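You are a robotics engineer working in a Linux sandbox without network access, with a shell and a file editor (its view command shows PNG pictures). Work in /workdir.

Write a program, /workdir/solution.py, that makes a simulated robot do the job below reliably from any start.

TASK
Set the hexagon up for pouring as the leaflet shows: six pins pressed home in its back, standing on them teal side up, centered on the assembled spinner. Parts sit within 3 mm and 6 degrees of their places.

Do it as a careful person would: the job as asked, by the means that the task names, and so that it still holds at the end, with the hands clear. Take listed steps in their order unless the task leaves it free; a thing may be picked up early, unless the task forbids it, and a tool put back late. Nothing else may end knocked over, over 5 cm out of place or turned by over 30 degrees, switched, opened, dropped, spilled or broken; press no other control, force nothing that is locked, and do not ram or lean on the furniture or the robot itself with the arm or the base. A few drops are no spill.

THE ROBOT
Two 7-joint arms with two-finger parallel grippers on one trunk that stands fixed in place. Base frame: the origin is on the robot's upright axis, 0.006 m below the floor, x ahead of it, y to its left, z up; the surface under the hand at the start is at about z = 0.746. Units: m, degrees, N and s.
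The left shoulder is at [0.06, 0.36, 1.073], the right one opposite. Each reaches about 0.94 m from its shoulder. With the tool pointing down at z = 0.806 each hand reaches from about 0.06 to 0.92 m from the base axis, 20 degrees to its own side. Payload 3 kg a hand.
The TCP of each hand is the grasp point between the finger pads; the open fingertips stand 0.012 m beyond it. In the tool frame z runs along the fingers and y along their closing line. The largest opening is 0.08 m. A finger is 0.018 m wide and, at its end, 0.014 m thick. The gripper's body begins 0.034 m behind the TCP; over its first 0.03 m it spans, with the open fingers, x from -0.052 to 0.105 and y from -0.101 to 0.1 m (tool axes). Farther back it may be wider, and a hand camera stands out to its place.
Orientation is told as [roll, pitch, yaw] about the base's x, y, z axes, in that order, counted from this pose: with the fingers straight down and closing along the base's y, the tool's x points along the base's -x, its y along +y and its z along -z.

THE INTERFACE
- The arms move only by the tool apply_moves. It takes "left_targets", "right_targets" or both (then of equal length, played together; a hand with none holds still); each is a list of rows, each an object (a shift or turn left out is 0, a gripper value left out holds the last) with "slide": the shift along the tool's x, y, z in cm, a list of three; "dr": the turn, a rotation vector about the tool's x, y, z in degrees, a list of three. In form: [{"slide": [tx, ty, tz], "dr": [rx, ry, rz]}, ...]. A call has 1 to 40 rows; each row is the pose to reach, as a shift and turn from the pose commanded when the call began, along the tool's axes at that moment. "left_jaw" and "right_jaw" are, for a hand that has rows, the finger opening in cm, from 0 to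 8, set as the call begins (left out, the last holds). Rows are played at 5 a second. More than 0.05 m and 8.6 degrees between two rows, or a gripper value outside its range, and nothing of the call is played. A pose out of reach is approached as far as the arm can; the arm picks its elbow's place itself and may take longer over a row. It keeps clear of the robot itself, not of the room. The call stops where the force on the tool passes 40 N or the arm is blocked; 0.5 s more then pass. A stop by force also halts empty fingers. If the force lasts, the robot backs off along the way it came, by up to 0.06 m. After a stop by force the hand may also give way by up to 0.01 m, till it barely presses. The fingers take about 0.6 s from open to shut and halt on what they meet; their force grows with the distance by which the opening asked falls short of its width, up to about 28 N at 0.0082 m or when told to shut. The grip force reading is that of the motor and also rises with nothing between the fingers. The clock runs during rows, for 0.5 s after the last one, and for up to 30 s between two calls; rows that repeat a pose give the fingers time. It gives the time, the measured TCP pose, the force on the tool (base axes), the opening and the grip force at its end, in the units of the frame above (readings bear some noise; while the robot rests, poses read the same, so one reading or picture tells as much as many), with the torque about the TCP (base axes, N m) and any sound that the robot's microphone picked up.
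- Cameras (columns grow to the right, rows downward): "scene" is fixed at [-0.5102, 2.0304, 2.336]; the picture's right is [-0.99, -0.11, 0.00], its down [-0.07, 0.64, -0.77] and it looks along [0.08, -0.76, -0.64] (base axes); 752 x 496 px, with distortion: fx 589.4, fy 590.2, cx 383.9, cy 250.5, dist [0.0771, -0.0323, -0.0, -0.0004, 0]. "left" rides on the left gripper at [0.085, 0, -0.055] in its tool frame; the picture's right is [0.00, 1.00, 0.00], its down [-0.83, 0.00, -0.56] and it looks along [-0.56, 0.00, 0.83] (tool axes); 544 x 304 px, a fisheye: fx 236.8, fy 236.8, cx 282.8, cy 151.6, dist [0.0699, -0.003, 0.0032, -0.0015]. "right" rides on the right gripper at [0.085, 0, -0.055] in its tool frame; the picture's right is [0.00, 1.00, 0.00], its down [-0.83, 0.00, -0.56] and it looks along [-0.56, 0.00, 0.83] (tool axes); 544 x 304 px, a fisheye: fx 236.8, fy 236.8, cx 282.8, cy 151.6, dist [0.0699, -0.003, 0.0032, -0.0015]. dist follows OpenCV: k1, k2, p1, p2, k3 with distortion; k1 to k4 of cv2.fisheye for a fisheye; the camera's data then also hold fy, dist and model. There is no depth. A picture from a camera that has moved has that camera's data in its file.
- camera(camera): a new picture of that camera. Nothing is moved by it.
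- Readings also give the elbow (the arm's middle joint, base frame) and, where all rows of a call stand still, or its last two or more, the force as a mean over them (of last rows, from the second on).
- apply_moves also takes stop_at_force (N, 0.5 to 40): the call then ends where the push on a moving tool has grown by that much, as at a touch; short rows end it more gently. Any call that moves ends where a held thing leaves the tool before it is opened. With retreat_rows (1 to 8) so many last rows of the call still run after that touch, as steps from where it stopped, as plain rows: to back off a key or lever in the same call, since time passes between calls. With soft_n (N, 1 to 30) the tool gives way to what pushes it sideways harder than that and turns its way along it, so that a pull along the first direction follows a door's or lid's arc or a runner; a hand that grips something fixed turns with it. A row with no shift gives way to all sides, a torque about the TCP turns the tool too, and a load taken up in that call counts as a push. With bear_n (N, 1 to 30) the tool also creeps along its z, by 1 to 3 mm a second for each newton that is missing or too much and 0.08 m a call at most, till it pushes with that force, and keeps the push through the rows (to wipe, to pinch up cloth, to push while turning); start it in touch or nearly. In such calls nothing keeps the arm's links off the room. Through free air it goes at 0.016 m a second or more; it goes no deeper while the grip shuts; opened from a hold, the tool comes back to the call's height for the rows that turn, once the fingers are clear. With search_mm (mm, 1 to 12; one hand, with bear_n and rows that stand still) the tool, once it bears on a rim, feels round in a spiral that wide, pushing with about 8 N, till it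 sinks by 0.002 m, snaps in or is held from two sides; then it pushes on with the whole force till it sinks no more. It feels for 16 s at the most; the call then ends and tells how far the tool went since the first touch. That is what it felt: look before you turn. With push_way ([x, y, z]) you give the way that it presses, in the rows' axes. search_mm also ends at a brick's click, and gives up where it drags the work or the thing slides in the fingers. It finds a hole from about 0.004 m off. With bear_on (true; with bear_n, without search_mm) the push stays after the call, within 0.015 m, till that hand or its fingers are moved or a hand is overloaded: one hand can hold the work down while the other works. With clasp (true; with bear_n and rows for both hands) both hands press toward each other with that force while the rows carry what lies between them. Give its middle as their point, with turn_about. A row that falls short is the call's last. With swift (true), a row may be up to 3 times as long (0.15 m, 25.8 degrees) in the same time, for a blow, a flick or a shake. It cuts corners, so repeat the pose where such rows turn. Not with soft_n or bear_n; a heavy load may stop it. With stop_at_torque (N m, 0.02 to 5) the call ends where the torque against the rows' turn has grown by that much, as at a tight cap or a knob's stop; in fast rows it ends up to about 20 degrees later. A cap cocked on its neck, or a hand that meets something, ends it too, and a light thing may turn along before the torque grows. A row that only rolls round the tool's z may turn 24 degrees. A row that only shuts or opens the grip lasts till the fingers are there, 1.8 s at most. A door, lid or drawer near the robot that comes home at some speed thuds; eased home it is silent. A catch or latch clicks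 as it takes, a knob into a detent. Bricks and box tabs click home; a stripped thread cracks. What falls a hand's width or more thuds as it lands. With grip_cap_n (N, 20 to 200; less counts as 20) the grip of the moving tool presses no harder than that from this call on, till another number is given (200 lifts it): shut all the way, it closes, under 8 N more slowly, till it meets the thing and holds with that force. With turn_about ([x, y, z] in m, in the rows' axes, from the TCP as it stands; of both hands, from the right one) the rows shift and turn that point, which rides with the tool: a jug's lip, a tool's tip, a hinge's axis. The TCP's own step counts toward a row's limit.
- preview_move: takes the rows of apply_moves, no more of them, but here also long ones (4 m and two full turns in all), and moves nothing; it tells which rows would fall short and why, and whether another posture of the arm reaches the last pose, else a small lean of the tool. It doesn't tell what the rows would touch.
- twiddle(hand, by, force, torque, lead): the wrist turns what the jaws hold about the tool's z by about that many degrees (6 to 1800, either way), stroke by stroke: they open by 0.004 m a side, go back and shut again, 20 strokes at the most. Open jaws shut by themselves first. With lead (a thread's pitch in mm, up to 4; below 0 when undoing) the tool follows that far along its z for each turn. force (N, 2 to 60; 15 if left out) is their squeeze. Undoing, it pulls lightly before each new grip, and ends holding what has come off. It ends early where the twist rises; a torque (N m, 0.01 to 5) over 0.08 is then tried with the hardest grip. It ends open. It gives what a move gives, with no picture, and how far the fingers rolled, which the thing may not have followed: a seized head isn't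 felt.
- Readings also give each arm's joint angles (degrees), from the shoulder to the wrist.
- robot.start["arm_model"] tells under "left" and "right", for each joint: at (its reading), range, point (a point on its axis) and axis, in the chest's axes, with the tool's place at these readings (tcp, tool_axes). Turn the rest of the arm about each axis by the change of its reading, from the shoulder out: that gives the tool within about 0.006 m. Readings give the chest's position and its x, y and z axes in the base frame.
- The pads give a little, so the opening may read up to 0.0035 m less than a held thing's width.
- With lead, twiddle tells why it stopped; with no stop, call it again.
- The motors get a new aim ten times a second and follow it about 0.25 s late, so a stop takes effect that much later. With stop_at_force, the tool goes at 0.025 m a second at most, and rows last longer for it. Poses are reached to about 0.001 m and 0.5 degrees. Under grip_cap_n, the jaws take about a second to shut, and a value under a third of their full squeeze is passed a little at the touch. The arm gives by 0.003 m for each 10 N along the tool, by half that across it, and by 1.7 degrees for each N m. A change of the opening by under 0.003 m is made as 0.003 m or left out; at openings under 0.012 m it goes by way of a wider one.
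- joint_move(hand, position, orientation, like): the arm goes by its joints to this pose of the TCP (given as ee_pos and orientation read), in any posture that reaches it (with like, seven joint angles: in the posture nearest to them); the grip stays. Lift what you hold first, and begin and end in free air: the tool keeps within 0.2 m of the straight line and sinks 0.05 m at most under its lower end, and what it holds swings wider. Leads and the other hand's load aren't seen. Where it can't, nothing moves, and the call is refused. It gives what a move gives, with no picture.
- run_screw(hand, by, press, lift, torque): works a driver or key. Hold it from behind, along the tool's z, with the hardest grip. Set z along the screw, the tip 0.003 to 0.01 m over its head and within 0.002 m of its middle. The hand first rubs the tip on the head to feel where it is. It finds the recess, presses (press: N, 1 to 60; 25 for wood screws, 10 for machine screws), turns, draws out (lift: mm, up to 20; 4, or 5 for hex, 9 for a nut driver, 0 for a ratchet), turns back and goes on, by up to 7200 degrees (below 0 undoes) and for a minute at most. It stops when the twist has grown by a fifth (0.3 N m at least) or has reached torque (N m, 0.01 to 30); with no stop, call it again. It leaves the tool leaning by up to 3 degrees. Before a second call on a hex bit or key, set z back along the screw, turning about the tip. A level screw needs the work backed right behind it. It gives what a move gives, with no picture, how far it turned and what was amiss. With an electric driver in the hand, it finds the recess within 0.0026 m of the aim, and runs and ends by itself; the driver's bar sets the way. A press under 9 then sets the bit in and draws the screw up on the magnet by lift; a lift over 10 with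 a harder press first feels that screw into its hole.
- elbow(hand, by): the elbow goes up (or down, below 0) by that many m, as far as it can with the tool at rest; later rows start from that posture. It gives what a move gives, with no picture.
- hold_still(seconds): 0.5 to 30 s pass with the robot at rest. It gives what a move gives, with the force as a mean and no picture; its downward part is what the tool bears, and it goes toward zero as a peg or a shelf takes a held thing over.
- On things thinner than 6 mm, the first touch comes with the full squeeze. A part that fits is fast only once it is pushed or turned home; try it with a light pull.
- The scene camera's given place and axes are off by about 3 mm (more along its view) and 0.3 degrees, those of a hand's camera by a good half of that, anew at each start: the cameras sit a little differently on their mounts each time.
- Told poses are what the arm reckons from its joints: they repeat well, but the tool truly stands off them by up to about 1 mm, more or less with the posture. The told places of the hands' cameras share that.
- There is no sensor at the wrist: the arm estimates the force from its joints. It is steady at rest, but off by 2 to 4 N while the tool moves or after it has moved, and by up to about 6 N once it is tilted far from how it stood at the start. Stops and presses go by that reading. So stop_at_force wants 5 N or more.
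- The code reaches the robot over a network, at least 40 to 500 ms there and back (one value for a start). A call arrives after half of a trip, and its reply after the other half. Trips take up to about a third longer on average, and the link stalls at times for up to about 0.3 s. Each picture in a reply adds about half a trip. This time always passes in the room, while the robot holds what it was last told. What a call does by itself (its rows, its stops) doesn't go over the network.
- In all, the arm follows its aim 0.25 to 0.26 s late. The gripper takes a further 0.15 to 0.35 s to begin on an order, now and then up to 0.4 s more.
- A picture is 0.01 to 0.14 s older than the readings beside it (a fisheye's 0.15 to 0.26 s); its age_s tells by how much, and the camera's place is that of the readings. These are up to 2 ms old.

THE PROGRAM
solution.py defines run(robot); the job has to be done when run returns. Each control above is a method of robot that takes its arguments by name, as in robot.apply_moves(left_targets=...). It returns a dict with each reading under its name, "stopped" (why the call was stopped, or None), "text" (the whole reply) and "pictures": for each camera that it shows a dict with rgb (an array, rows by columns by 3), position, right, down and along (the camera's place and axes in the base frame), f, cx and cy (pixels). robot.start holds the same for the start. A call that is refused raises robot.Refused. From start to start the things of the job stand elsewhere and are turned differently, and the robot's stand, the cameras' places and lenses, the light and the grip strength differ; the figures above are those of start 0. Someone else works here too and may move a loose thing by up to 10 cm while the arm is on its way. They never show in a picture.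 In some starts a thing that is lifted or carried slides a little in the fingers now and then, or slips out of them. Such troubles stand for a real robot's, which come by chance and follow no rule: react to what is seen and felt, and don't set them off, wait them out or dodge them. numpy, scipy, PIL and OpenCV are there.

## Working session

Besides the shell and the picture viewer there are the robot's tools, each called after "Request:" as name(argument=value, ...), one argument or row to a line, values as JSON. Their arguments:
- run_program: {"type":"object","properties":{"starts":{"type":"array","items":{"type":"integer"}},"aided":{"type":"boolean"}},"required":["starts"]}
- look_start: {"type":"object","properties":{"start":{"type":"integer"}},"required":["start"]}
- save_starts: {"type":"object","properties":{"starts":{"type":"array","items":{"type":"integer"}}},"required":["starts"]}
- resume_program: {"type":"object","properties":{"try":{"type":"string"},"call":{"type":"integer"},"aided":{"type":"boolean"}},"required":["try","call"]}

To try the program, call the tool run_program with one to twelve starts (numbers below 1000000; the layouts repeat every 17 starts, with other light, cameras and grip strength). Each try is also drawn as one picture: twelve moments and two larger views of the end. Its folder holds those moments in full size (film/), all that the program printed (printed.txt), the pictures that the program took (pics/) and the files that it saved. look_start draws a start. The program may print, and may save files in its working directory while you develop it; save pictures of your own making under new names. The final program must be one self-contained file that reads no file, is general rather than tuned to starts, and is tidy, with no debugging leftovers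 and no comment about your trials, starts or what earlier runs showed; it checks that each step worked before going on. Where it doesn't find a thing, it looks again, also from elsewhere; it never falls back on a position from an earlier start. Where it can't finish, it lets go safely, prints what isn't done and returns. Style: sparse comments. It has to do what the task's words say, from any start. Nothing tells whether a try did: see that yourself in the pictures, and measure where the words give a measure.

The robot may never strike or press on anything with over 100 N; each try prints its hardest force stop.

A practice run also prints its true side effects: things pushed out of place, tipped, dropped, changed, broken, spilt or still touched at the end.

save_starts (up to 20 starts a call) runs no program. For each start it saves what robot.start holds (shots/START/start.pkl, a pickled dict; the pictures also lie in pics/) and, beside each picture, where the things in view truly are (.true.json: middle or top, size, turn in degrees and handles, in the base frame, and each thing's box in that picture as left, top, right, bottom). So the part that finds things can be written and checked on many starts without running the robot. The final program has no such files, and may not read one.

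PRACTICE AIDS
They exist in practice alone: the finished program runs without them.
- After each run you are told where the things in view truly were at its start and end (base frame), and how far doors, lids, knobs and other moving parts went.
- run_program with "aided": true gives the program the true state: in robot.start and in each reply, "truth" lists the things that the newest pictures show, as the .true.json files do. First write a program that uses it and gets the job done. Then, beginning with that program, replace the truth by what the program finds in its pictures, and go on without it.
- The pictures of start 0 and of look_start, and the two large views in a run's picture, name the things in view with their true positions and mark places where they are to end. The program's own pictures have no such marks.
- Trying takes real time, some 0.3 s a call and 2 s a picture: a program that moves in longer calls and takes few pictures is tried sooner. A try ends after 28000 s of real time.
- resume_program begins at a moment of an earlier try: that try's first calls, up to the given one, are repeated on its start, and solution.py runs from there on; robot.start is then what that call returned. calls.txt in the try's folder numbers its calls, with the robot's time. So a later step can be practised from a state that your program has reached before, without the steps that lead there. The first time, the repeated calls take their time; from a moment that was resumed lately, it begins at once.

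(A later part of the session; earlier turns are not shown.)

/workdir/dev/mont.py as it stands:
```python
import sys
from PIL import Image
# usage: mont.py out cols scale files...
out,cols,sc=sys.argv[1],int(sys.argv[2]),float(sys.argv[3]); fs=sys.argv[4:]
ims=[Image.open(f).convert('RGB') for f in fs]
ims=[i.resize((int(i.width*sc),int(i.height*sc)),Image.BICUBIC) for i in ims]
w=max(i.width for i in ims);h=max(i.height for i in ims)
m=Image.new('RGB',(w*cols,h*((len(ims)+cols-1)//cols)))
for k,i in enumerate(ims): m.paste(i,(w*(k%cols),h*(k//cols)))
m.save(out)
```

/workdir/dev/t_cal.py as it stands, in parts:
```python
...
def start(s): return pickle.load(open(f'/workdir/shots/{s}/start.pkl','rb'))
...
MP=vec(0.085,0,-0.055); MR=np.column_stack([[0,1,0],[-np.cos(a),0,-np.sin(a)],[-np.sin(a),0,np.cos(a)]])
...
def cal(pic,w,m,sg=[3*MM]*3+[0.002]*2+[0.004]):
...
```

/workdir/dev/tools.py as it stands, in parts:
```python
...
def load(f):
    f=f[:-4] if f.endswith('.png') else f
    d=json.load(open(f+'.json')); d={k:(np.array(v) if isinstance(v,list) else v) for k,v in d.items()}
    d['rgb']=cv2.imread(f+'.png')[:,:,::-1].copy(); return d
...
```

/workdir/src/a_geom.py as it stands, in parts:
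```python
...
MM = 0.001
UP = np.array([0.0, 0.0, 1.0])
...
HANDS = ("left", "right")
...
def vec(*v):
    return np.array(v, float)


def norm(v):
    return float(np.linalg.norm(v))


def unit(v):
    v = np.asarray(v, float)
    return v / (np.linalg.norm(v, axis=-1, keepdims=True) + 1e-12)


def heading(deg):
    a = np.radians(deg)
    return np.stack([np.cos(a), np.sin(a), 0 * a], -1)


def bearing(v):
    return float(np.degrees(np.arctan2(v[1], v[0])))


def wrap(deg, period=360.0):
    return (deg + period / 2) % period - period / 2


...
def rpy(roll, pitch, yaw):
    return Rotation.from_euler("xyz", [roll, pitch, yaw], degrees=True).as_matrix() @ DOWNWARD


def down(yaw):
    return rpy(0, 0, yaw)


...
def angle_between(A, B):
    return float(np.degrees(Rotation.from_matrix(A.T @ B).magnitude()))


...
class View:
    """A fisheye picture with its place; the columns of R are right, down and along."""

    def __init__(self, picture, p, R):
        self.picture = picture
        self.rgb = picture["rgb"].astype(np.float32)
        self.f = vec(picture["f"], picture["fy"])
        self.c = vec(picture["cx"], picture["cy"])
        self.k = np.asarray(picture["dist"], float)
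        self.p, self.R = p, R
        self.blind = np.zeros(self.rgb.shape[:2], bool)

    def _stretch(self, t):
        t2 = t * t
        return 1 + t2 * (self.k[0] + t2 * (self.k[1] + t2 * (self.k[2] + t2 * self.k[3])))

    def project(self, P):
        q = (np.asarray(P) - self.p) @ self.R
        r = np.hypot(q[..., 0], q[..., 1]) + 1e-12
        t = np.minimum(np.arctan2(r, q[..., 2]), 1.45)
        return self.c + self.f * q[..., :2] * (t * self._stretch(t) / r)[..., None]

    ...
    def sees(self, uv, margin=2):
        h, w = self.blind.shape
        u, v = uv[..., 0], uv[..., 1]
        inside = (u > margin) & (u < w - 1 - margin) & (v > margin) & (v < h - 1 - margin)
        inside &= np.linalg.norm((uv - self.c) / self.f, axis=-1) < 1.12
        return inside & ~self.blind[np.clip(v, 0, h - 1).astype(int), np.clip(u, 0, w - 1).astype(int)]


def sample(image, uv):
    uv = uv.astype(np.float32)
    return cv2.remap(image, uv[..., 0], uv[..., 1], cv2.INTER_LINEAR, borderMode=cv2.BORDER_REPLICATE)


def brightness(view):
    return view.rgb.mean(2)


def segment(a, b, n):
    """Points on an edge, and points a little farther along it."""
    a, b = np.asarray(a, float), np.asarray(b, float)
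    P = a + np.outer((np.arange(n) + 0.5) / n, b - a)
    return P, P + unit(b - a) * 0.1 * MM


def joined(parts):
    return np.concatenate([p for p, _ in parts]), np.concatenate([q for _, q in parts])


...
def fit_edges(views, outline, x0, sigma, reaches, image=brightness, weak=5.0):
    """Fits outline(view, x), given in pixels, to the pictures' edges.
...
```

View /workdir/m.png

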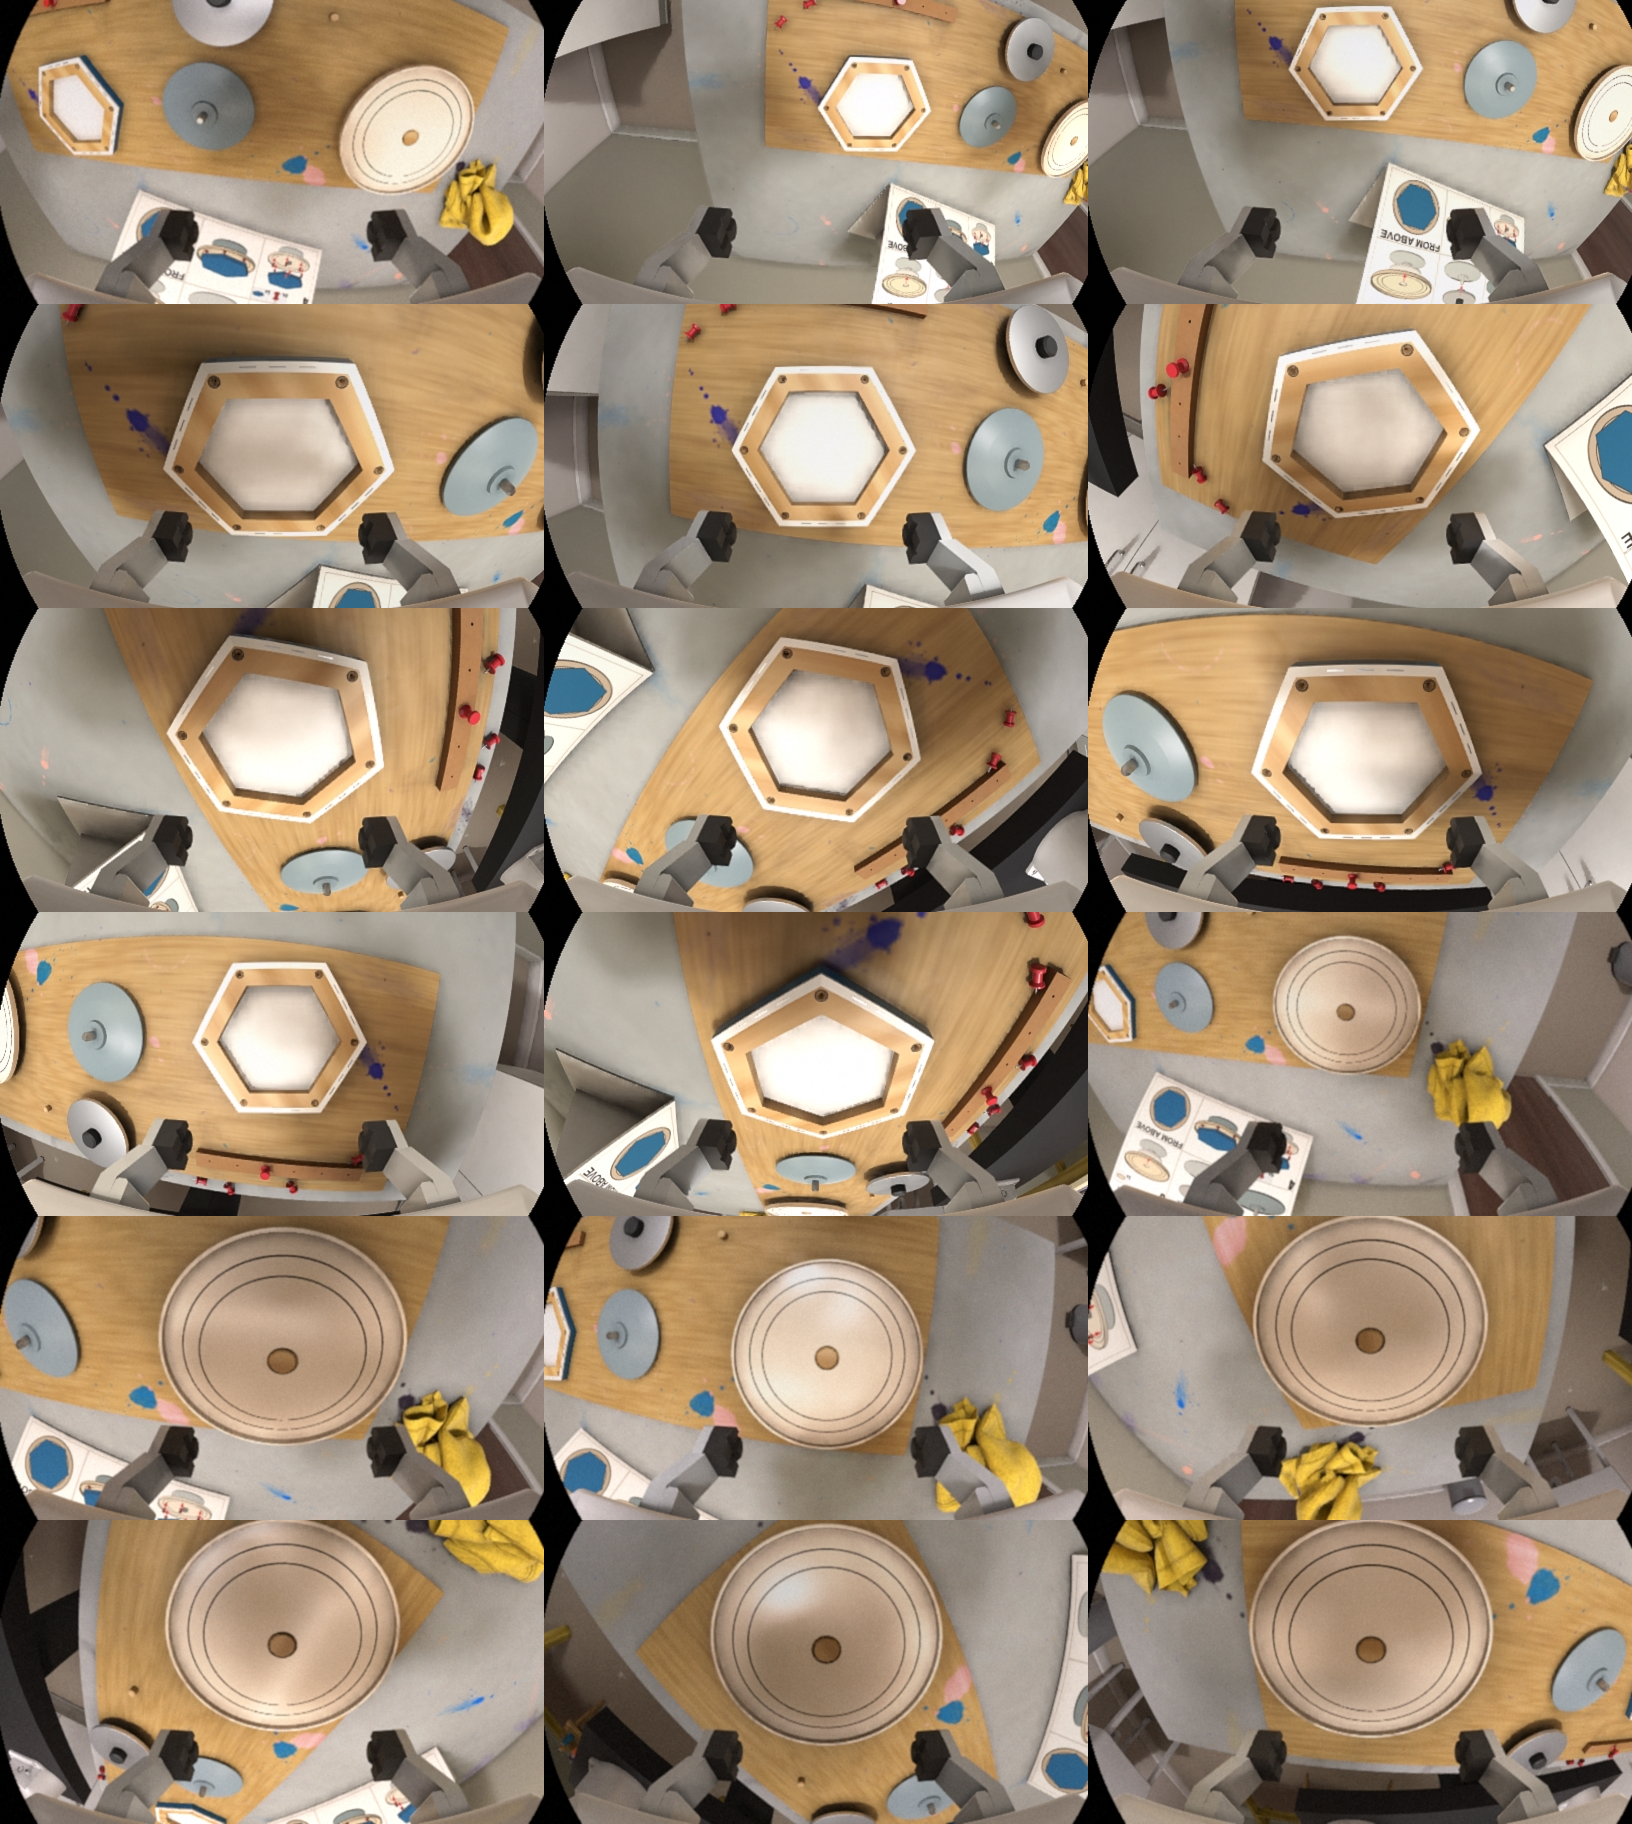

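```bash
cd /workdir && cat > dev/t_cal2.py <<'EOF'
import sys,pickle,glob; sys.path.insert(0,'/workdir/src'); sys.path.insert(0,'/workdir/dev')
from a_geom import *
import t_cal
from t_cal import MP,MR
def shots(d): return [pickle.load(open(f,'rb')) for f in sorted(glob.glob(d+'/shot*.pkl'))]
def hexring(c,yaw,ap,n,ccw=True):
    R=ap/np.cos(np.pi/6); C=[c+R*heading(yaw+60*k) for k in range(7)]
    return [segment(C[k]+(C[k+1]-C[k])*.06,C[k+1]-(C[k+1]-C[k])*.06,n) for k in range(6)]
def ring(c,r,n):
    a=np.arange(n)*360/n
    return c+r*heading(a),c+r*heading(a+0.1)
for s in (0,1,7):
    S=shots(f'/workdir/runs/008_start{s}')
    H=[x for x in S if x['tag']=='hex']
    t=[t for x in H for t in x['truth'] if t['name'].endswith('panel')][0]
    V=[]
    for x in H:
        v=View(x['pic'],x['p']+x['R']@MP,x['R']@MR); v.tp,v.tR=x['p'],x['R']; 
        v.blind[200:,:]=True; V.append(v)
    k=t['size'][0]/0.196
    def outline(v,x):
        v.p=v.tp+v.tR@(MP+x[:3]); v.R=v.tR@MR@Rotation.from_rotvec(x[3:6]).as_matrix()
        P,Q=joined(hexring(x[6:9],x[9],x[10],10)+hexring(x[6:9],x[9],x[11],10)+hexring(x[6:9],x[9],x[12],10))
        return v.project(P),v.project(Q)
    x0=[0]*6+[*t['centre'][:2],t['foot_top_z'][1],t['yaw'],0.085*k,0.0775*k,0.0595*k]
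    sg=[3*MM]*3+[0.005]*3+[3*MM]*3+[2,2*MM,2*MM,2*MM]
    x,sh=fit_edges(V,outline,x0,sg,[4,3,2,2,2],lambda v:v.rgb)
    print(s,'right',np.round(x[:3]*1000,2),np.round(np.degrees(x[3:6]),2),'hex',np.round(x[6:9]*1000,1),round(x[9],2),np.round(x[10:]*1000,2),round(sh,2),t['centre'],t['size'],t['foot_top_z'],t['yaw'])
    m=[8.6*MM,-2.9*MM,0,12*MM]
    for y in H[:3]:
        c,sh,r=t_cal.cal(y['pic'],y['op']/2,m); print('   pads',np.round(c[:3]*1000,2),np.round(np.degrees(c[3:]),2))
    H=[x for x in S if x['tag']=='plat']
    t=[t for x in H for t in x['truth'] if t['name'].endswith('platter')][0]
    V=[]
    for x in H:
        v=View(x['pic'],x['p']+x['R']@MP,x['R']@MR); v.tp,v.tR=x['p'],x['R']; 
        v.blind[200:,:]=True; V.append(v)
    k=t['size'][0]/0.222
    def outline(v,x):
        v.p=v.tp+v.tR@(MP+x[:3]); v.R=v.tR@MR@Rotation.from_rotvec(x[3:6]).as_matrix()
        P,Q=joined([ring(x[6:9],x[9],60),ring(x[6:9],x[10],60)])
        return v.project(P),v.project(Q)
    x0=[0]*6+[*t['centre'][:2],t['foot_top_z'][1]-0.007,0.074*k,0.089*k]
    sg=[3*MM]*3+[0.005]*3+[3*MM]*3+[2*MM,2*MM]
    # ridge fit
    y=np.zeros(len(x0)); x0=np.array(x0); sg=np.array(sg)
    for it in range(5):
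        F=[]
        for v in V:
            uv,ah=outline(v,x0+y*sg); tt=unit(ah-uv); n=np.stack([tt[:,1],-tt[:,0]],1)
            ss=np.arange(-6,6.01,0.25); im=cv2.GaussianBlur(brightness(v),(0,0),0.8)
            pr=sample(im,uv[:,None]+ss[None,:,None]*n[:,None]); g=pr[:,:-16]+pr[:,16:]-2*pr[:,8:-8]; ss=ss[8:-8]
            w=np.maximum(g-0.6*g.max(1,keepdims=True),0)+1e-9; o=(w*ss).sum(1)/w.sum(1)
            F.append((uv+o[:,None]*n,n,v.sees(uv,8)&(g.max(1)>15)))
        def res(y): return np.concatenate([((outline(v,x0+y*sg)[0]-e)*n).sum(1)[ok] for v,(e,n,ok) in zip(V,F)]+[y*0.3])
        o=least_squares(res,y,loss='soft_l1',f_scale=0.3); y=o.x
    x=x0+y*sg
    print(s,'left',np.round(x[:3]*1000,2),np.round(np.degrees(x[3:6]),2),'plat',np.round(x[6:9]*1000,1),np.round(x[9:]*1000,2),round(o.fun.std(),2),t['centre'],t['size'],t['foot_top_z'])
    for y in H[:3]:
        c,sh,r=t_cal.cal(y['pic'],y['op']/2,m); print('   pads',np.round(c[:3]*1000,2),np.round(np.degrees(c[3:]),2))
EOF
python3 dev/t_cal2.py
```

```text
0 right [-0.07  3.35 -1.9 ] [-0.05  0.23 -0.11] hex [ 548.9 -219.1  769.9] -150.06 [85.04 77.9  60.01] 0.98 [0.549, -0.219, 0.762] [0.196, 0.17, 0.016] [0.754, 0.771] -150.0
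   pads [-1.82  3.89  1.  ] [-0.01 -0.   -0.03]
   pads [-1.91  3.92  1.03] [-0.01 -0.   -0.03]
   pads [-1.8   3.92  0.91] [-0.01 -0.   -0.01]
0 left [-0.36  0.43 -0.5 ] [-0.22  0.04  0.32] plat [598.8 313.  773. ] [75.5  90.97] 0.13 [0.599, 0.313, 0.775] [0.222, 0.222, 0.012] [0.77, 0.781]
   pads [-2.16  0.3   2.12] [-0.    0.    0.02]
   pads [-2.05  0.26  2.14] [-0.   -0.   -0.02]
   pads [-2.13  0.27  2.  ] [-0.    0.    0.01]
1 right [-2.   -0.48  0.53] [ 0.05  0.36 -0.05] hex [ 735.4 -140.7  754.1] -7.32 [82.17 75.24 57.92] 0.93 [0.735, -0.141, 0.746] [0.19, 0.165, 0.016] [0.738, 0.754] -8.0
   pads [-2.66  0.1   3.85] [-0.01  0.    0.  ]
   pads [-2.69  0.16  3.99] [-0.01  0.01  0.03]
   pads [-2.67  0.12  3.95] [-0.01  0.    0.01]
1 left [ 2.12  1.31 -0.79] [-0.18  0.01  0.11] plat [590.8 435.4 756. ] [73.06 88.04] 0.17 [0.591, 0.435, 0.758] [0.215, 0.215, 0.011] [0.753, 0.764]
   pads [0.27 1.19 1.86] [-0.01  0.    0.01]
   pads [0.29 1.18 1.83] [-0.01  0.    0.  ]
   pads [0.26 1.18 1.77] [-0.01 -0.   -0.01]
7 right [ 1.91  0.41 -0.67] [-0.21 -0.06  0.08] hex [ 678.1 -235.5  763.5] -90.58 [87.53 79.96 61.63] 0.98 [0.678, -0.236, 0.755] [0.202, 0.175, 0.017] [0.746, 0.763] -90.0
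   pads [ 0.72 -0.04  1.92] [-0.   -0.    0.01]
   pads [ 0.79 -0.05  1.79] [-0.    0.    0.01]
   pads [ 0.74 -0.06  1.65] [-0.    0.   -0.01]
7 left [ 0.51 -0.3  -0.98] [-0.02  0.2   0.11] plat [593.6 343.  766. ] [77.86 93.82] 0.13 [0.593, 0.343, 0.768] [0.229, 0.229, 0.012] [0.762, 0.774]
   pads [-0.99  0.07  2.71] [-0.01  0.    0.02]
   pads [-0.95  0.09  2.68] [-0.    0.01  0.03]
   pads [-0.91  0.11  2.63] [-0.01  0.    0.01]
```

```bash
cd /workdir && df -h . | tail -1; cat runs/008_start0/pics/008_right.json; echo; python3 - <<'EOF'
import pickle,json,numpy as np
S=pickle.load(open('shots/0/start.pkl','rb'))
print(S.keys()); print(json.dumps(S['arm_model'],default=lambda o:np.asarray(o).tolist())[:2500])
print({k:v for k,v in S['pictures']['left'].items() if k!='rgb'})
import glob
for s in range(17):
    T={}
    pins=[]
    for c in ('scene','left','right'):
        for t in json.load(open(f'shots/{s}/pics/000_{c}.true.json'))['things']:
            if 'centre' not in t: continue
            if t['name']=='jumbo pin':
                if t['centre'] not in [p['centre'] for p in pins]: pins.append(t)
            else: T[t['name']]=t
    b=T['spinner kit board']; c=np.array(b['centre'][:2]); a=np.radians(b['yaw']); U=np.array([[np.cos(a),np.sin(a)],[-np.sin(a),np.cos(a)]])
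    f=lambda t: tuple(int(v) for v in np.round(U@(np.array(t['centre'][:2])-c)*1000))
    print(s,b['centre'][:2],b['yaw'],b['size'][:2],*[n.split()[-1]+str(f(t))+(str(int(t['yaw']-b['yaw'])) if 'leaf' in n else '') for n,t in T.items() if n!='spinner kit board'])
    print('      ',*[str(f(p))+str(p['tilt']) for p in pins])
EOF
```

```text
/dev/vda        252G  1.6G   80G   2% /
{"position": [0.4331, -0.2196, 0.9177], "right": [-0.0016, 1.0, 0.0002], "down": [0.8261, 0.0013, 0.5636], "along": [0.5636, 0.001, -0.8261], "f": 236.8, "cx": 282.8, "cy": 151.6, "fy": 236.8, "dist": [0.0699, -0.003, 0.0032, -0.0015], "model": "fisheye", "age_s": 0.239}
dict_keys(['stopped', 'text', 'time', 'left_ee_pos', 'left_orientation', 'left_wrist_force', 'left_ft_torque', 'left_opening', 'left_gripper_force', 'left_joint angles', 'left_elbow', 'right_ee_pos', 'right_orientation', 'right_wrist_force', 'right_ft_torque', 'right_opening', 'right_gripper_force', 'right_joint angles', 'right_elbow', 'chest position', 'chest axes', 'pictures', 'arm_model'])
{"left": {"at": [20.92, -0.66, 6.79, 130.49, 0.09, 50.19, 27.69], "range": [[-164.0, 164.0], [-99.0, 99.0], [-164.0, 164.0], [6.0, 174.0], [-164.0, 164.0], [-33.0, 179.0], [-209.0, 119.0]], "point": [[0.06, 0.36, 0.0], [0.06, 0.36, 0.0], [0.0566, 0.3613, 0.316], [0.1296, 0.3229, 0.3169], [0.4376, 0.1614, 0.1343], [0.4376, 0.1614, 0.1343], [0.5155, 0.1206, 0.0273]], "axis": [[0.0, 0.0, -1.0], [0.3571, 0.9341, 0.0], [0.0108, -0.0041, -0.9999], [0.4651, 0.8853, 0.0014], [-0.6803, 0.3564, 0.6405], [0.4642, 0.8857, 0.0002], [0.0002, -0.0003, 1.0]], "slides": [false, false, false, false, false, false, false], "tcp": [0.5155, 0.1206, -0.0727], "tool_axes": [[-1.0, -0.0005, 0.0002], [-0.0005, 1.0, 0.0003], [-0.0002, 0.0003, -1.0]]}, "right": {"at":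 [2.31, -22.54, 4.77, 141.74, 2.03, 60.71, 5.64], "range": [[-164.0, 164.0], [-99.0, 99.0], [-164.0, 164.0], [6.0, 174.0], [-164.0, 164.0], [-33.0, 179.0], [-209.0, 119.0]], "point": [[0.06, -0.36, 0.0], [0.06, -0.36, 0.0], [-0.0611, -0.3649, 0.2919], [0.0145, -0.355, 0.3234], [0.3877, -0.3148, 0.2077], [0.3877, -0.3148, 0.2077], [0.4754, -0.3061, 0.1008]], "axis": [[0.0, 0.0, 1.0], [-0.0403, 0.9992, 0.0], [-0.3831, -0.0154, 0.9236], [-0.1168, 0.9926, -0.0319], [0.8682, 0.0865, -0.4886], [-0.0996, 0.995, -0.0009], [0.0008, -0.0008, -1.0]], "slides": [false, false, false, false, false, false, false], "tcp": [0.4754, -0.3062, 0.0008], "tool_axes": [[-1.0, -0.0014, -0.0008], [-0.0014, 1.0, -0.0008], [0.0008, -0.0008, -1.0]]}}
{'position': array([0.4301, 0.1217, 1.0546]), 'right': array([-5.e-04,  1.e+00,  3.e-04]), 'down': array([8.266e-01, 2.000e-04, 5.628e-01]), 'along': array([ 5.628e-01,  5.000e-04, -8.266e-01]), 'f': 236.8, 'cx': 282.8, 'cy': 151.6, 'fy': 236.8, 'dist': array([ 0.0699, -0.003 ,  0.0032, -0.0015]), 'model': 'fisheye', 'age_s': 0.219}
0 [0.524, 0.021] -97.0 [0.85, 0.328] foot(0, 39) disc(-20, -110) platter(-299, 39) panel(235, 54) leaflet(-9, 388)-20
       (138, -171)92 (185, -175)92 (237, -120)0 (275, -151)92 (359, -98)92 (404, -61)92
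1 [0.588, 0.142] -83.0 [0.824, 0.318] foot(27, -60) disc(-145, -98) platter(-290, 39) panel(299, 111) leaflet(-29, 383)-4
       (153, -171)92 (199, -74)92 (236, -145)92 (269, -89)92 (327, -73)92 (386, -132)92
2 [0.603, -0.03] -105.0 [0.85, 0.328] foot(-99, 58) disc(-150, -102) platter(-300, 38) panel(236, 94)
       (60, -28)92 (198, -120)0 (237, -120)0 (275, -120)0 (299, -147)92 (351, -95)92
3 [0.486, 0.189] -76.0 [0.838, 0.324] foot(-2, 60) disc(-92, -132) platter(-295, 39) panel(228, 89) t-shirt(-536, 177)
       (46, -64)92 (203, -74)92 (237, -145)92 (271, -119)0 (289, -156)92 (387, -182)92
4 [0.634, 0.138] -79.0 [0.841, 0.325] foot(35, 8) disc(-148, -101) platter(-296, 37) panel(308, 74)
       (130, -157)92 (181, -75)92 (232, -152)92 (263, -91)92 (292, -137)92 (358, -72)92
5 [0.531, 0.136] -79.0 [0.856, 0.331] foot(44, 43) disc(-95, -137) platter(-301, 38) panel(301, 34) leaflet(-38, 375)16
       (161, -73)92 (200, -121)0 (239, -121)0 (254, -86)92 (368, -101)92 (398, -159)92
6 [0.617, 0.065] -78.0 [0.865, 0.334] foot(95, 39) disc(-54, -125) platter(-304, 40) panel(316, 90) leaflet(-37, 339)0
       (72, -141)92 (176, -74)92 (220, -98)92 (279, -124)0 (319, -124)0 (357, -69)92
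7 [0.578, 0.032] -85.0 [0.876, 0.339] foot(0, 40) disc(-47, -133) platter(-309, 42) panel(276, 76) t-shirt(-549, 182)
       (-174, -100)92 (197, -157)92 (243, -159)92 (271, -83)92 (322, -127)0 (403, -14)92
8 [0.577, -0.111] -100.0 [0.853, 0.33] foot(16, -49) disc(-151, -102) platter(-300, 39) panel(287, 90)
       (-65, -162)92 (195, -72)92 (238, -98)92 (269, -141)92 (327, -155)92 (395, -91)92
9 [0.674, 0.038] -96.0 [0.814, 0.314] foot(-90, 51) disc(-96, -127) platter(-287, 37) panel(267, 71)
       (33, -103)92 (81, 25)92 (217, -170)180 (281, -92)92 (305, -147)92 (324, -79)92
10 [0.628, 0.234] -78.0 [0.813, 0.314] foot(75, 44) disc(-144, -97) platter(-286, 37) panel(347, 60) leaflet(7, 318)3
       (73, -92)92 (179, -50)92 (214, -169)92 (267, -86)92 (319, -90)92 (381, -147)92
11 [0.552, -0.012] -84.0 [0.857, 0.331] foot(54, -18) disc(-150, -102) platter(-301, 40) panel(264, 33) leaflet(37, 322)-12
       (105, -184)180 (199, -123)0 (216, -149)92 (243, -79)92 (320, -98)92 (378, -27)92
12 [0.64, -0.025] -98.0 [0.877, 0.339] foot(29, 36) disc(-13, -132) platter(-309, 37) panel(353, 58)
       (-143, -183)180 (208, 47)92 (232, -95)92 (262, -80)92 (325, -122)0 (321, -148)92
13 [0.626, 0.191] -84.0 [0.877, 0.339] foot(54, 0) disc(-154, -104) platter(-308, 40) panel(252, 80)
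       (87, -189)92 (127, -121)92 (236, -167)92 (282, -154)92 (324, -124)0 (347, -92)92
14 [0.646, 0.133] -83.0 [0.838, 0.324] foot(0, 38) disc(51, -132) platter(-295, 39) panel(310, 106) leaflet(-48, 317)-1
       (120, 66)92 (189, -163)126 (232, -120)0 (265, -78)92 (348, -139)92 (374, -80)92
15 [0.514, 0.157] -84.0 [0.825, 0.319] foot(-37, 65) disc(-144, -99) platter(-291, 36) panel(228, 31)
       (-72, -194)92 (11, -129)92 (255, -135)92 (286, -149)92 (334, -135)92 (404, -66)92
16 [0.483, 0.188] -74.0 [0.844, 0.326] foot(33, -127) disc(-148, -101) platter(-297, 37) panel(265, 115) leaflet(-6, 376)2
       (-54, -150)92 (89, -13)92 (227, -152)92 (260, -76)92 (312, -120)0 (381, -39)92
```

```bash
cd /workdir && cat > src/b_rig.py <<'EOF'


# ---------------------------------------------------------------- the robot

SHOULDER = {"left": vec(0.06, 0.36, 1.073), "right": vec(0.06, -0.36, 1.073)}
SIDE = {"left": 1, "right": -1}
CAMERA_AT = vec(0.085, 0, -0.055)
CAMERA_PITCH = 34.25


def other(hand):
    return HANDS[hand == "left"]


def swing_and_yaw(R):
    """Splits an orientation into a lean (a rotation vector) and a turn about the upright."""
    axis = np.cross(-UP, R[:, 2])
    swing = unit(axis) * np.arctan2(norm(axis), -R[2, 2])
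    return swing, bearing(-(Rotation.from_rotvec(-swing).as_matrix() @ R)[:, 0])


def wrist_turn(hand, p, R):
    """How far the last joint is from the middle of its range."""
    wrist = p - 0.2 * R[:, 2]
    return wrap(swing_and_yaw(R)[1] - bearing(wrist - SHOULDER[hand]) + 45 * SIDE[hand])


def eye(target, distance, yaw, slant):
    """The hand's pose that shows target well clear of the fingers, seen slant degrees off the upright."""
    R = rpy(0, CAMERA_PITCH - 10 - slant, yaw)
    sight = heading(yaw) * np.sin(np.radians(slant)) - UP * np.cos(np.radians(slant))
    return target - distance * sight - R @ CAMERA_AT, R


class Rig:
    """Moves the arms to poses in the base frame and takes pictures."""

    def __init__(self, robot):
        self.robot = robot
        self.reply = robot.start
        self.aim = {h: self.pose(h) for h in HANDS}
        self.mount = {h: np.zeros(6) for h in HANDS}

    def pose(self, hand):
        return vec(*self.reply[hand + "_ee_pos"]), rpy(*self.reply[hand + "_orientation"])

    def opening(self, hand):
        return float(self.reply[hand + "_opening"])

    def force(self, hand):
        return vec(*self.reply[hand + "_wrist_force"])

    def rows(self, hand, poses):
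        p0, R0 = self.aim[hand]
        return [{"slide": (100 * (p - p0) @ R0).tolist(),
                 "dr": Rotation.from_matrix(R0.T @ R).as_rotvec(degrees=True).tolist()} for p, R in poses]

    def play(self, paths, jaws=None, **options):
        """Plays paths of poses; returns why it was stopped, or None."""
        count = max(len(path) for path in paths.values())
        paths = {h: path + path[-1:] * (count - len(path)) for h, path in paths.items()}
        for first in range(0, count, 40):
            part = {h: path[first:first + 40] for h, path in paths.items()}
            call = {h + "_targets": self.rows(h, path) for h, path in part.items()}
            call.update({h + "_jaw": 100 * float(j) for h, j in (jaws or {}).items() if j is not None})
            self.reply = self.robot.apply_moves(**call, **options)
            stopped = self.reply["stopped"]
            for h, path in part.items():
                self.aim[h] = self.pose(h) if stopped or "bear_n" in options else path[-1]
            if stopped:
                return stopped
        return None

    def line(self, hand, p=None, R=None, step=0.04, start=None):
        """Poses along a straight line, eased at both ends; the wrist turns the way that it can."""
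        p0, R0 = start or self.aim[hand]
        p, R = p0 if p is None else np.asarray(p, float), R0 if R is None else R
        (s0, y0), (s1, y1) = swing_and_yaw(R0), swing_and_yaw(R)
        spin = wrap(y1 - y0)
        if abs(spin) > 20:
            spin += 360 * round((wrist_turn(hand, p, R) - wrist_turn(hand, p0, R0) - spin) / 360)
        count = max(norm(p - p0) / min(step, 0.04), (abs(spin) + np.degrees(norm(s1 - s0))) / 7)
        count = int(np.ceil(count + 1e-6))
        weights = np.r_[0.4, np.ones(count - 1), 0.6] if count > 1 else np.ones(1)
        return [(p0 + t * (p - p0), Rotation.from_rotvec(s0 + t * (s1 - s0)).as_matrix() @ down(y0 + t * spin))
                for t in np.cumsum(weights) / weights.sum()]

    def route(self, hand, poses, step=0.04):
        path = [self.aim[hand]]
        for p, R in poses:
            path += self.line(hand, p, R, step, path[-1])
        return path[1:]

    def reaches(self, hand, poses):
        path = self.route(hand, poses)
        path = path[::-max(3, -(-len(path) // 40))][::-1]
        return self.robot.preview_move(**{hand + "_targets": self.rows(hand, path)})

    def move(self, hand, p=None, R=None, step=0.04, jaw=None, rest=1, **options):
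        path = self.line(hand, p, R, step)
        return self.play({hand: path + path[-1:] * rest}, {hand: jaw}, **options)

    def shift(self, hand, d, **options):
        return self.move(hand, self.aim[hand][0] + d, **options)

    def grip(self, hand, opening, rows=5):
        self.play({hand: [self.aim[hand]] * rows}, {hand: opening})
        return self.opening(hand)

    def look(self, hand):
        view = View(self.robot.camera(camera=hand)["pictures"][hand], self.mount[hand])
        view.hand, view.tool, view.opening = hand, self.pose(hand), self.opening(hand)
        return view
EOF
python3 - <<'EOF'
import re
s=open('/workdir/src/a_geom.py').read()
old=s[s.index('    def __init__(self, picture, p, R):'):s.index('    def _stretch')]
new='''    def __init__(self, picture, mount):
        self.rgb = picture["rgb"].astype(np.float32)
        self.f = vec(picture["f"], picture["fy"])
        self.c = vec(picture["cx"], picture["cy"])
        self.k = np.asarray(picture["dist"], float)
        told = np.column_stack([picture[k] for k in ("right", "down", "along")])
        self.told = vec(*picture["position"]), Rotation.from_matrix(told).as_matrix()
        self.blind = np.zeros(self.rgb.shape[:2], bool)
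        self.remount(mount)

    def remount(self, mount):
        p, R = self.told
        self.p, self.R = p + R @ mount[:3], R @ Rotation.from_rotvec(mount[3:]).as_matrix()

'''
open('/workdir/src/a_geom.py','w').write(s.replace(old,new))
EOF
cat > dev/rec.py <<'EOF'


import pickle as _pickle
class Recorder:
    def __init__(s, robot):
        s._r=robot; s.start=robot.start; s.Refused=robot.Refused; s.n=0; s.truth=robot.start.get('truth',[]); s.f=open('rec.pkl','wb'); s._dump('start',{},robot.start)
    def _dump(s,name,kw,r):
        if isinstance(r,dict):
            r=dict(r)
            if r.get('pictures'): r['pictures']={c:{**p,'rgb':cv2.imencode('.png',p['rgb'])[1]} for c,p in r['pictures'].items()}
        _pickle.dump((name,kw,r),s.f); s.f.flush()
    def __getattr__(s,name):
        def call(**kw):
            s.n+=1
            try: r=getattr(s._r,name)(**kw)
            except s.Refused as e:
                s._dump(name,kw,'REFUSED '+str(e)); print(s.n,'REFUSED',name,e); raise
            s._dump(name,kw,r)
            if name=='camera': s.truth=r.get('truth',[])
            if r.get('stopped'): print(s.n,'stopped:',r['stopped'])
            return r
        return call
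    def tr(s,name,near=None,say=True):
        L=[t for t in s.truth if t['name'].endswith(name) and 'centre' in t]
        if near is not None: L.sort(key=lambda t:np.linalg.norm(np.array(t['centre'])-near))
        if L:
            if say: print('   TRUTH',name,L[0]['centre'],L[0].get('yaw'),L[0].get('tilt'),L[0].get('foot_top_z'))
            return L[0]
def say(rig,h,tag):
    r=rig.reply; p,R=rig.pose(h); c,C=rig.aim[h]
    extra=[l[:200] for l in r['text'].split('\n') if not l.startswith(('left','right','time','chest'))]
    print(rig.robot.n,tag,h[0],r[h+'_ee_pos'],r[h+'_orientation'],'e',np.round((p-c)*1000,1),round(angle_between(C,R),1),'F',r[h+'_wrist_force'],'op',r[h+'_opening'],'q',[int(v) for v in r[h+'_joint angles']],r['time'],extra or '')
EOF
cat > dev/lib.py <<'EOF'
import sys,pickle,glob,os,time,json
for f in sorted(glob.glob('/workdir/src/*.py')): exec(compile(open(f).read(),f,'exec'))
def records(d):
    f=open(d+'/rec.pkl','rb'); out=[]
    while True:
        try: name,kw,r=pickle.load(f)
        except (EOFError,pickle.UnpicklingError): return out
        if isinstance(r,dict) and r.get('pictures'):
            for p in r['pictures'].values(): p['rgb']=cv2.imdecode(p['rgb'],1)
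        out.append((name,kw,r))
def views(d,mount=None):
    out=[]; last=None
    for n,(name,kw,r) in enumerate(records(d)):
        if isinstance(r,dict) and 'left_ee_pos' in r: last=r
        if name=='camera' and kw['camera']!='scene':
            h=kw['camera']; v=View(r['pictures'][h],np.zeros(6) if mount is None else mount[h])
            v.hand=h; v.tool=(vec(*last[h+'_ee_pos']),rpy(*last[h+'_orientation'])); v.opening=last[h+'_opening']; v.truth=r.get('truth',[]); v.n=n
            if 'mask_fingers' in globals(): mask_fingers(v)
            out.append(v)
    return out
def truth(V,name):
    for v in V:
        for t in v.truth:
            if t['name'].endswith(name) and 'centre' in t: return t
def save(f,im): cv2.imwrite(f,np.ascontiguousarray(np.clip(im,0,255).astype(np.uint8)[:,:,::-1]))
def mont(f,ims,cols):
    ims=[np.dstack([i]*3) if i.ndim==2 else i for i in ims]
    h=max(i.shape[0] for i in ims); w=max(i.shape[1] for i in ims); M=np.zeros((h*(-(-len(ims)//cols)),w*cols,3))
    for k,i in enumerate(ims): M[h*(k//cols):h*(k//cols)+i.shape[0],w*(k%cols):w*(k%cols)+i.shape[1]]=i
    save(f,M)
def crop(v,P,r=30,z=5,im=None):
    uv=v.project(P); a=(np.arange(2*r*z)+.5)/z-r; A,B=np.meshgrid(a+uv[0],a+uv[1])
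    return cv2.remap(v.rgb if im is None else im.astype(np.float32),A.astype(np.float32),B.astype(np.float32),cv2.INTER_CUBIC)
np.set_printoptions(suppress=True,linewidth=200,precision=3)
EOF
cat > dev/ex6.py <<'EOF'


def run(robot):
    robot=Recorder(robot); g=Rig(robot)
    Z=0.745
    def both(l,r):
        P={'left':g.line('left',*l),'right':g.line('right',*r)}; P={h:p+p[-1:] for h,p in P.items()}
        g.play(P); say(g,'left','s'); say(g,'right','s')
    T={}
    pins=[]
    def note():
        for t in robot.truth:
            if 'centre' not in t: continue
            if t['name']=='jumbo pin':
                if all(norm(vec(*t['centre'])-p)>0.008 for p in pins): pins.append(vec(*t['centre']))
            else: T[t['name'].split()[-1]]=vec(*t['centre'])
    for x,y,sl in ((0.42,0.3,0),(0.66,0.3,8)):
        both(eye(vec(x,y,Z),0.42,0,sl),eye(vec(x,-y,Z),0.42,0,sl))
        for h in HANDS: g.look(h); note()
    r=g.reaches('right',[(vec(0.5,-0.3,0.9),down(0))]); print({k:v for k,v in r.items() if k!='truth'})
    r=g.reaches('right',[(vec(1.2,-0.3,0.9),down(0))]); print({k:v for k,v in r.items() if k!='truth'})
    r=g.reaches('right',[(vec(0.5,-0.3,0.9),down(-130))]); print({k:v for k,v in r.items() if k!='truth'})
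    PARK={'left':(vec(0.4,0.58,1.08),down(0)),'right':(vec(0.4,-0.58,1.08),down(0))}
    for h,name in (('left','platter'),('right','panel')):
        g.move(other(h),*PARK[other(h)])
        c=T[name]; az=bearing(c-SHOULDER[h])
        for yaw,d,sl in ((80,0.2,22),(0,0.26,8),(-80,0.2,22),(-160,0.21,24)):
            g.move(h,*eye(c,d,az+yaw*SIDE[h],sl),rest=2); say(g,h,'cal'); g.look(h)
    h='right'
    for c in pins:
        az=bearing(c-SHOULDER[h])
        for yaw,d,sl in ((90,0.14,24),(0,0.14,24)):
            g.move(h,*eye(c,d,az+yaw,sl),rest=2); say(g,h,'pin'); g.look(h)
    print('\n'*1500)
EOF
cat src/*.py dev/rec.py dev/ex6.py > solution.py
```

```text
(no output)
```

Request:
run_program(
  starts=[0],
  aided=true,
)

```text
start 0: the program ran to its end; ended at 92 s after 51 calls; force stops 0; side effects: none; picture: runs/009_start0/film.png
truly, at the start (base frame, m): spinner foot middle [0.563, 0.016, 0.774], turned -97.0 degrees; small turntable disc middle [0.417, 0.054, 0.775], turned 82.0 degrees; round drip platter middle [0.599, 0.313, 0.775], turned -97.0 degrees; small hexagon panel middle [0.549, -0.219, 0.762], turned -150.0 degrees; jumbo pin middle [0.337, -0.095, 0.753], turned 180.0 degrees; jumbo pin middle [0.328, -0.141, 0.753], turned -95.0 degrees; jumbo pin middle [0.376, -0.2, 0.769], turned 83.0 degrees; jumbo pin middle [0.341, -0.234, 0.761], turned 128.0 degrees; jumbo pin middle [0.383, -0.323, 0.761], turned -145.0 degrees; jumbo pin middle [0.414, -0.373, 0.761], turned -145.0 degrees; spinner kit board middle [0.524, 0.021, 0.761], turned -97.0 degrees; spinner leaflet middle [0.91, -0.017, 0.879], turned -117.0 degrees
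truly, at the end (base frame, m): spinner foot middle [0.563, 0.016, 0.774], turned -97.0 degrees; small turntable disc middle [0.417, 0.054, 0.775], turned 82.0 degrees; round drip platter middle [0.599, 0.313, 0.775], turned -97.0 degrees; small hexagon panel middle [0.549, -0.219, 0.762], turned -150.0 degrees; jumbo pin middle [0.376, -0.2, 0.769], turned 83.0 degrees; jumbo pin middle [0.341, -0.234, 0.761], turned 128.0 degrees; jumbo pin middle [0.383, -0.323, 0.761], turned -145.0 degrees; jumbo pin middle [0.414, -0.373, 0.761], turned -145.0 degrees; spinner kit board middle [0.524, 0.021, 0.761], turned -97.0 degrees
 -87] 64.6 
38 pin r [0.4011, -0.1882, 0.8412] [0.1, 0.3, 26.8] e [ 0.3 -0.8 -0.3] 0.1 F [-0.5, -2.2, -0.2] op 0.08 q [-1, 2, 27, 159, -3, 19, 2] 68.6 
40 pin r [0.3293, -0.2085, 0.8333] [-0.2, 0.3, 114.2] e [-0.3  0.1 -0.2] 0.2 F [1.2, -0.7, 0.3] op 0.08 q [3, -5, 29, 172, 11, 13, -92] 72.6 
42 pin r [0.3664, -0.2233, 0.8335] [-0.2, 0.3, 24.1] e [ 0.  -0.7 -0. ] 0.2 F [-0.4, -0.7, -0.7] op 0.08 q [-11, -2, 36, 167, 4, 15, -3] 76.6 
44 pin r [0.3793, -0.2953, 0.8331] [0.1, 0.3, 96.5] e [-0.5  0.1 -0.4] 0.1 F [1.5, -0.5, -0.1] op 0.08 q [-9, -3, 22, 169, 4, 14, -87] 80.2 
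46 pin r [0.4105, -0.3203, 0.8334] [-0.1, 0.0, 6.5] e [-0.1 -0.5 -0.1] 0.3 F [-2.2, -1.5, -1.0] op 0.08 q [-15, 0, 21, 164, 0, 15, 0] 84.2 
48 pin r [0.4144, -0.3457, 0.8332] [-0.1, 0.4, 87.9] e [-0.6 -0.5 -0.3] 0.2 F [1.3, -1.5, -1.3] op 0.08 q [-16, 0, 18, 164, -2, 15, -83] 87.9 
50 pin r [0.4412, -0.374, 0.8337] [0.0, 0.4, -2.2] e [-0.6  0.   0.2] 0.2 F [0.7, -0.8, 0.7] op 0.08 q [-14, 3, 11, 159, -2, 17, 1] 91.9
```

```bash
cd /workdir && cut -c1-700 runs/009_start0/printed.txt | head -24; python3 dev/mont.py m.png 3 1 $(ls runs/009_start0/pics/*.png | sed -n 4,21p)
```

```text
1 s l [0.4752, 0.3006, 1.0801] [-0.1, 24.3, 0.1] e [0.3 0.6 0.2] 0.2 F [0.2, -1.6, -1.3] op 0.08 q [11, -7, -4, 123, 2, 88, 6] 2.2 
1 s r [0.4748, -0.2999, 1.0804] [-0.1, 24.0, 0.0] e [-0.1  0.1  0.5] 0.3 F [1.4, -2.6, -0.5] op 0.08 q [2, -7, 4, 123, 3, 88, 5] 2.2 
4 s l [0.6675, 0.3003, 1.0845] [0.1, 16.4, 0.2] e [-0.3  0.3  0.2] 0.2 F [2.1, -0.3, -1.8] op 0.08 q [9, 21, -4, 84, 2, 90, 4] 4.6 
4 s r [0.6676, -0.3004, 1.0838] [-0.1, 16.3, 0.1] e [-0.2 -0.4 -0.5] 0.2 F [1.9, -0.8, -0.3] op 0.08 q [2, 21, 3, 85, 0, 89, 5] 4.6 
{'stopped': None, 'text': 'every row is in reach', 'every row is in reach': '', 'pictures': {}}
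{'stopped': None, 'text': 'right hand would fall short: row 3, 4, 5, 6 (row 3: the arm is stretched; short by 0.106 m and 3.0 degrees; no clear posture reaches the last pose from here)', 'right hand would fall short': 'row 3, 4, 5, 6 (row 3: the arm is stretched; short by 0.106 m and 3.0 degrees; no clear posture reaches the last pose from here)', 'pictures': {}}
{'stopped': None, 'text': 'right hand would fall short: row 11 (row 11: joint 2, 7 at its end (1 is at the shoulder); short by 0.001 m and 3.0 degrees; another posture of the arm reaches the last pose)', 'right hand would fall short': 'row 11 (row 11: joint 2, 7 at its end (1 is at the shoulder); short by 0.001 m and 3.0 degrees; another posture of the arm reaches the last pose)', 'pictures': {}}
11 cal l [0.6012, 0.3213, 0.9026] [0.1, 2.2, 75.1] e [0.2 0.7 0.5] 0.1 F [1.5, -0.6, -2.3] op 0.08 q [15, 13, -11, 128, 7, 39, 73] 12.1 
13 cal l [0.6288, 0.311, 0.9561] [0.2, 16.3, -5.1] e [-0.1  0.6  0.2] 0.3 F [-0.1, -1.3, -2.2] op 0.08 q [7, 20, -2, 106, 0, 69, 0] 16.3 
15 cal l [0.5995, 0.3053, 0.9027] [-0.1, 2.4, -84.7] e [-0.2  0.1  0.6] 0.3 F [-0.7, -0.8, -1.3] op 0.08 q [0, 13, 6, 128, -6, 39, -73] 20.5 
17 cal l [0.5995, 0.3133, 0.912] [-0.1, 0.3, -165.0] e [-0.1  0.1  0.5] 0.1 F [0.2, -2.4, -1.1] op 0.08 q [-11, 12, 16, 128, -6, 39, -155] 24.2 
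20 cal r [0.5527, -0.2263, 0.8887] [0.0, 2.3, -64.0] e [ 0.2 -0.2 -0.4] 0.1 F [1.1, -1.1, -0.1] op 0.08 q [0, 11, 14, 135, 0, 34, 79] 33.6 
22 cal r [0.5784, -0.2108, 0.9427] [-0.1, 16.2, 16.1] e [ 0.5 -0.1 -0.2] 0.1 F [0.9, -1.3, 0.3] op 0.08 q [-4, 17, 22, 114, -6, 65, 4] 37.9 
24 cal r [0.5484, -0.2115, 0.8893] [-0.1, 2.5, 96.0] e [ 0.2 -0.3  0.2] 0.3 F [2.1, -1.6, 2.3] op 0.08 q [-13, 12, 29, 134, -14, 35, -67] 42.0 
26 cal r [0.5498, -0.2192, 0.8987] [0.2, 0.3, 176.1] e [ 0.1 -0.2  0.2] 0.2 F [0.6, -1.9, -1.9] op 0.08 q [-28, 13, 44, 135, -15, 36, -148] 45.9 
28 pin r [0.3175, -0.0749, 0.8251] [0.0, 0.1, 133.6] e [-0.3  0.  -0.4] 0.2 F [0.6, -1.3, 0.7] op 0.08 q [-1, 8, 44, 158, -20, 17, -70] 48.8 
30 pin r [0.3568, -0.0761, 0.8252] [0.0, 0.4, 43.5] e [-0.3 -0.3 -0.3] 0.3 F [0.0, -0.7, -1.2] op 0.08 q [14, 9, 26, 153, -13, 18, 10] 52.8 
32 pin r [0.3108, -0.1197, 0.8247] [0.0, 0.6, 129.2] e [ 0.4 -0.2 -0.8] 0.4 F [2.8, -1.2, -0.5] op 0.08 q [0, 2, 42, 165, -9, 13, -78] 56.8 
34 pin r [0.3496, -0.1239, 0.8251] [-0.1, 0.2, 39.3] e [ 0.1 -0.5 -0.4] 0.1 F [-0.3, -0.9, 0.0] op 0.08 q [7, 5, 29, 160, -9, 15, 7] 60.8 
36 pin r [0.3631, -0.1756, 0.8413] [0.0, 0.1, 116.8] e [-0.3 -0.4 -0.2] 0.2 F [1.9, -1.0, 2.1] op 0.08 q [0, -1, 31, 164, 2, 17, -87] 64.6 
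38 pin r [0.4011, -0.1882, 0.8412] [0.1, 0.3, 26.8] e [ 0.3 -0.8 -0.3] 0.1 F [-0.5, -2.2, -0.2] op 0.08 q [-1, 2, 27, 159, -3, 19, 2] 68.6 
40 pin r [0.3293, -0.2085, 0.8333] [-0.2, 0.3, 114.2] e [-0.3  0.1 -0.2] 0.2 F [1.2, -0.7, 0.3] op 0.08 q [3, -5, 29, 172, 11, 13, -92] 72.6 
42 pin r [0.3664, -0.2233, 0.8335] [-0.2, 0.3, 24.1] e [ 0.  -0.7 -0. ] 0.2 F [-0.4, -0.7, -0.7] op 0.08 q [-11, -2, 36, 167, 4, 15, -3] 76.6 
44 pin r [0.3793, -0.2953, 0.8331] [0.1, 0.3, 96.5] e [-0.5  0.1 -0.4] 0.1 F [1.5, -0.5, -0.1] op 0.08 q [-9, -3, 22, 169, 4, 14, -87] 80.2 
```

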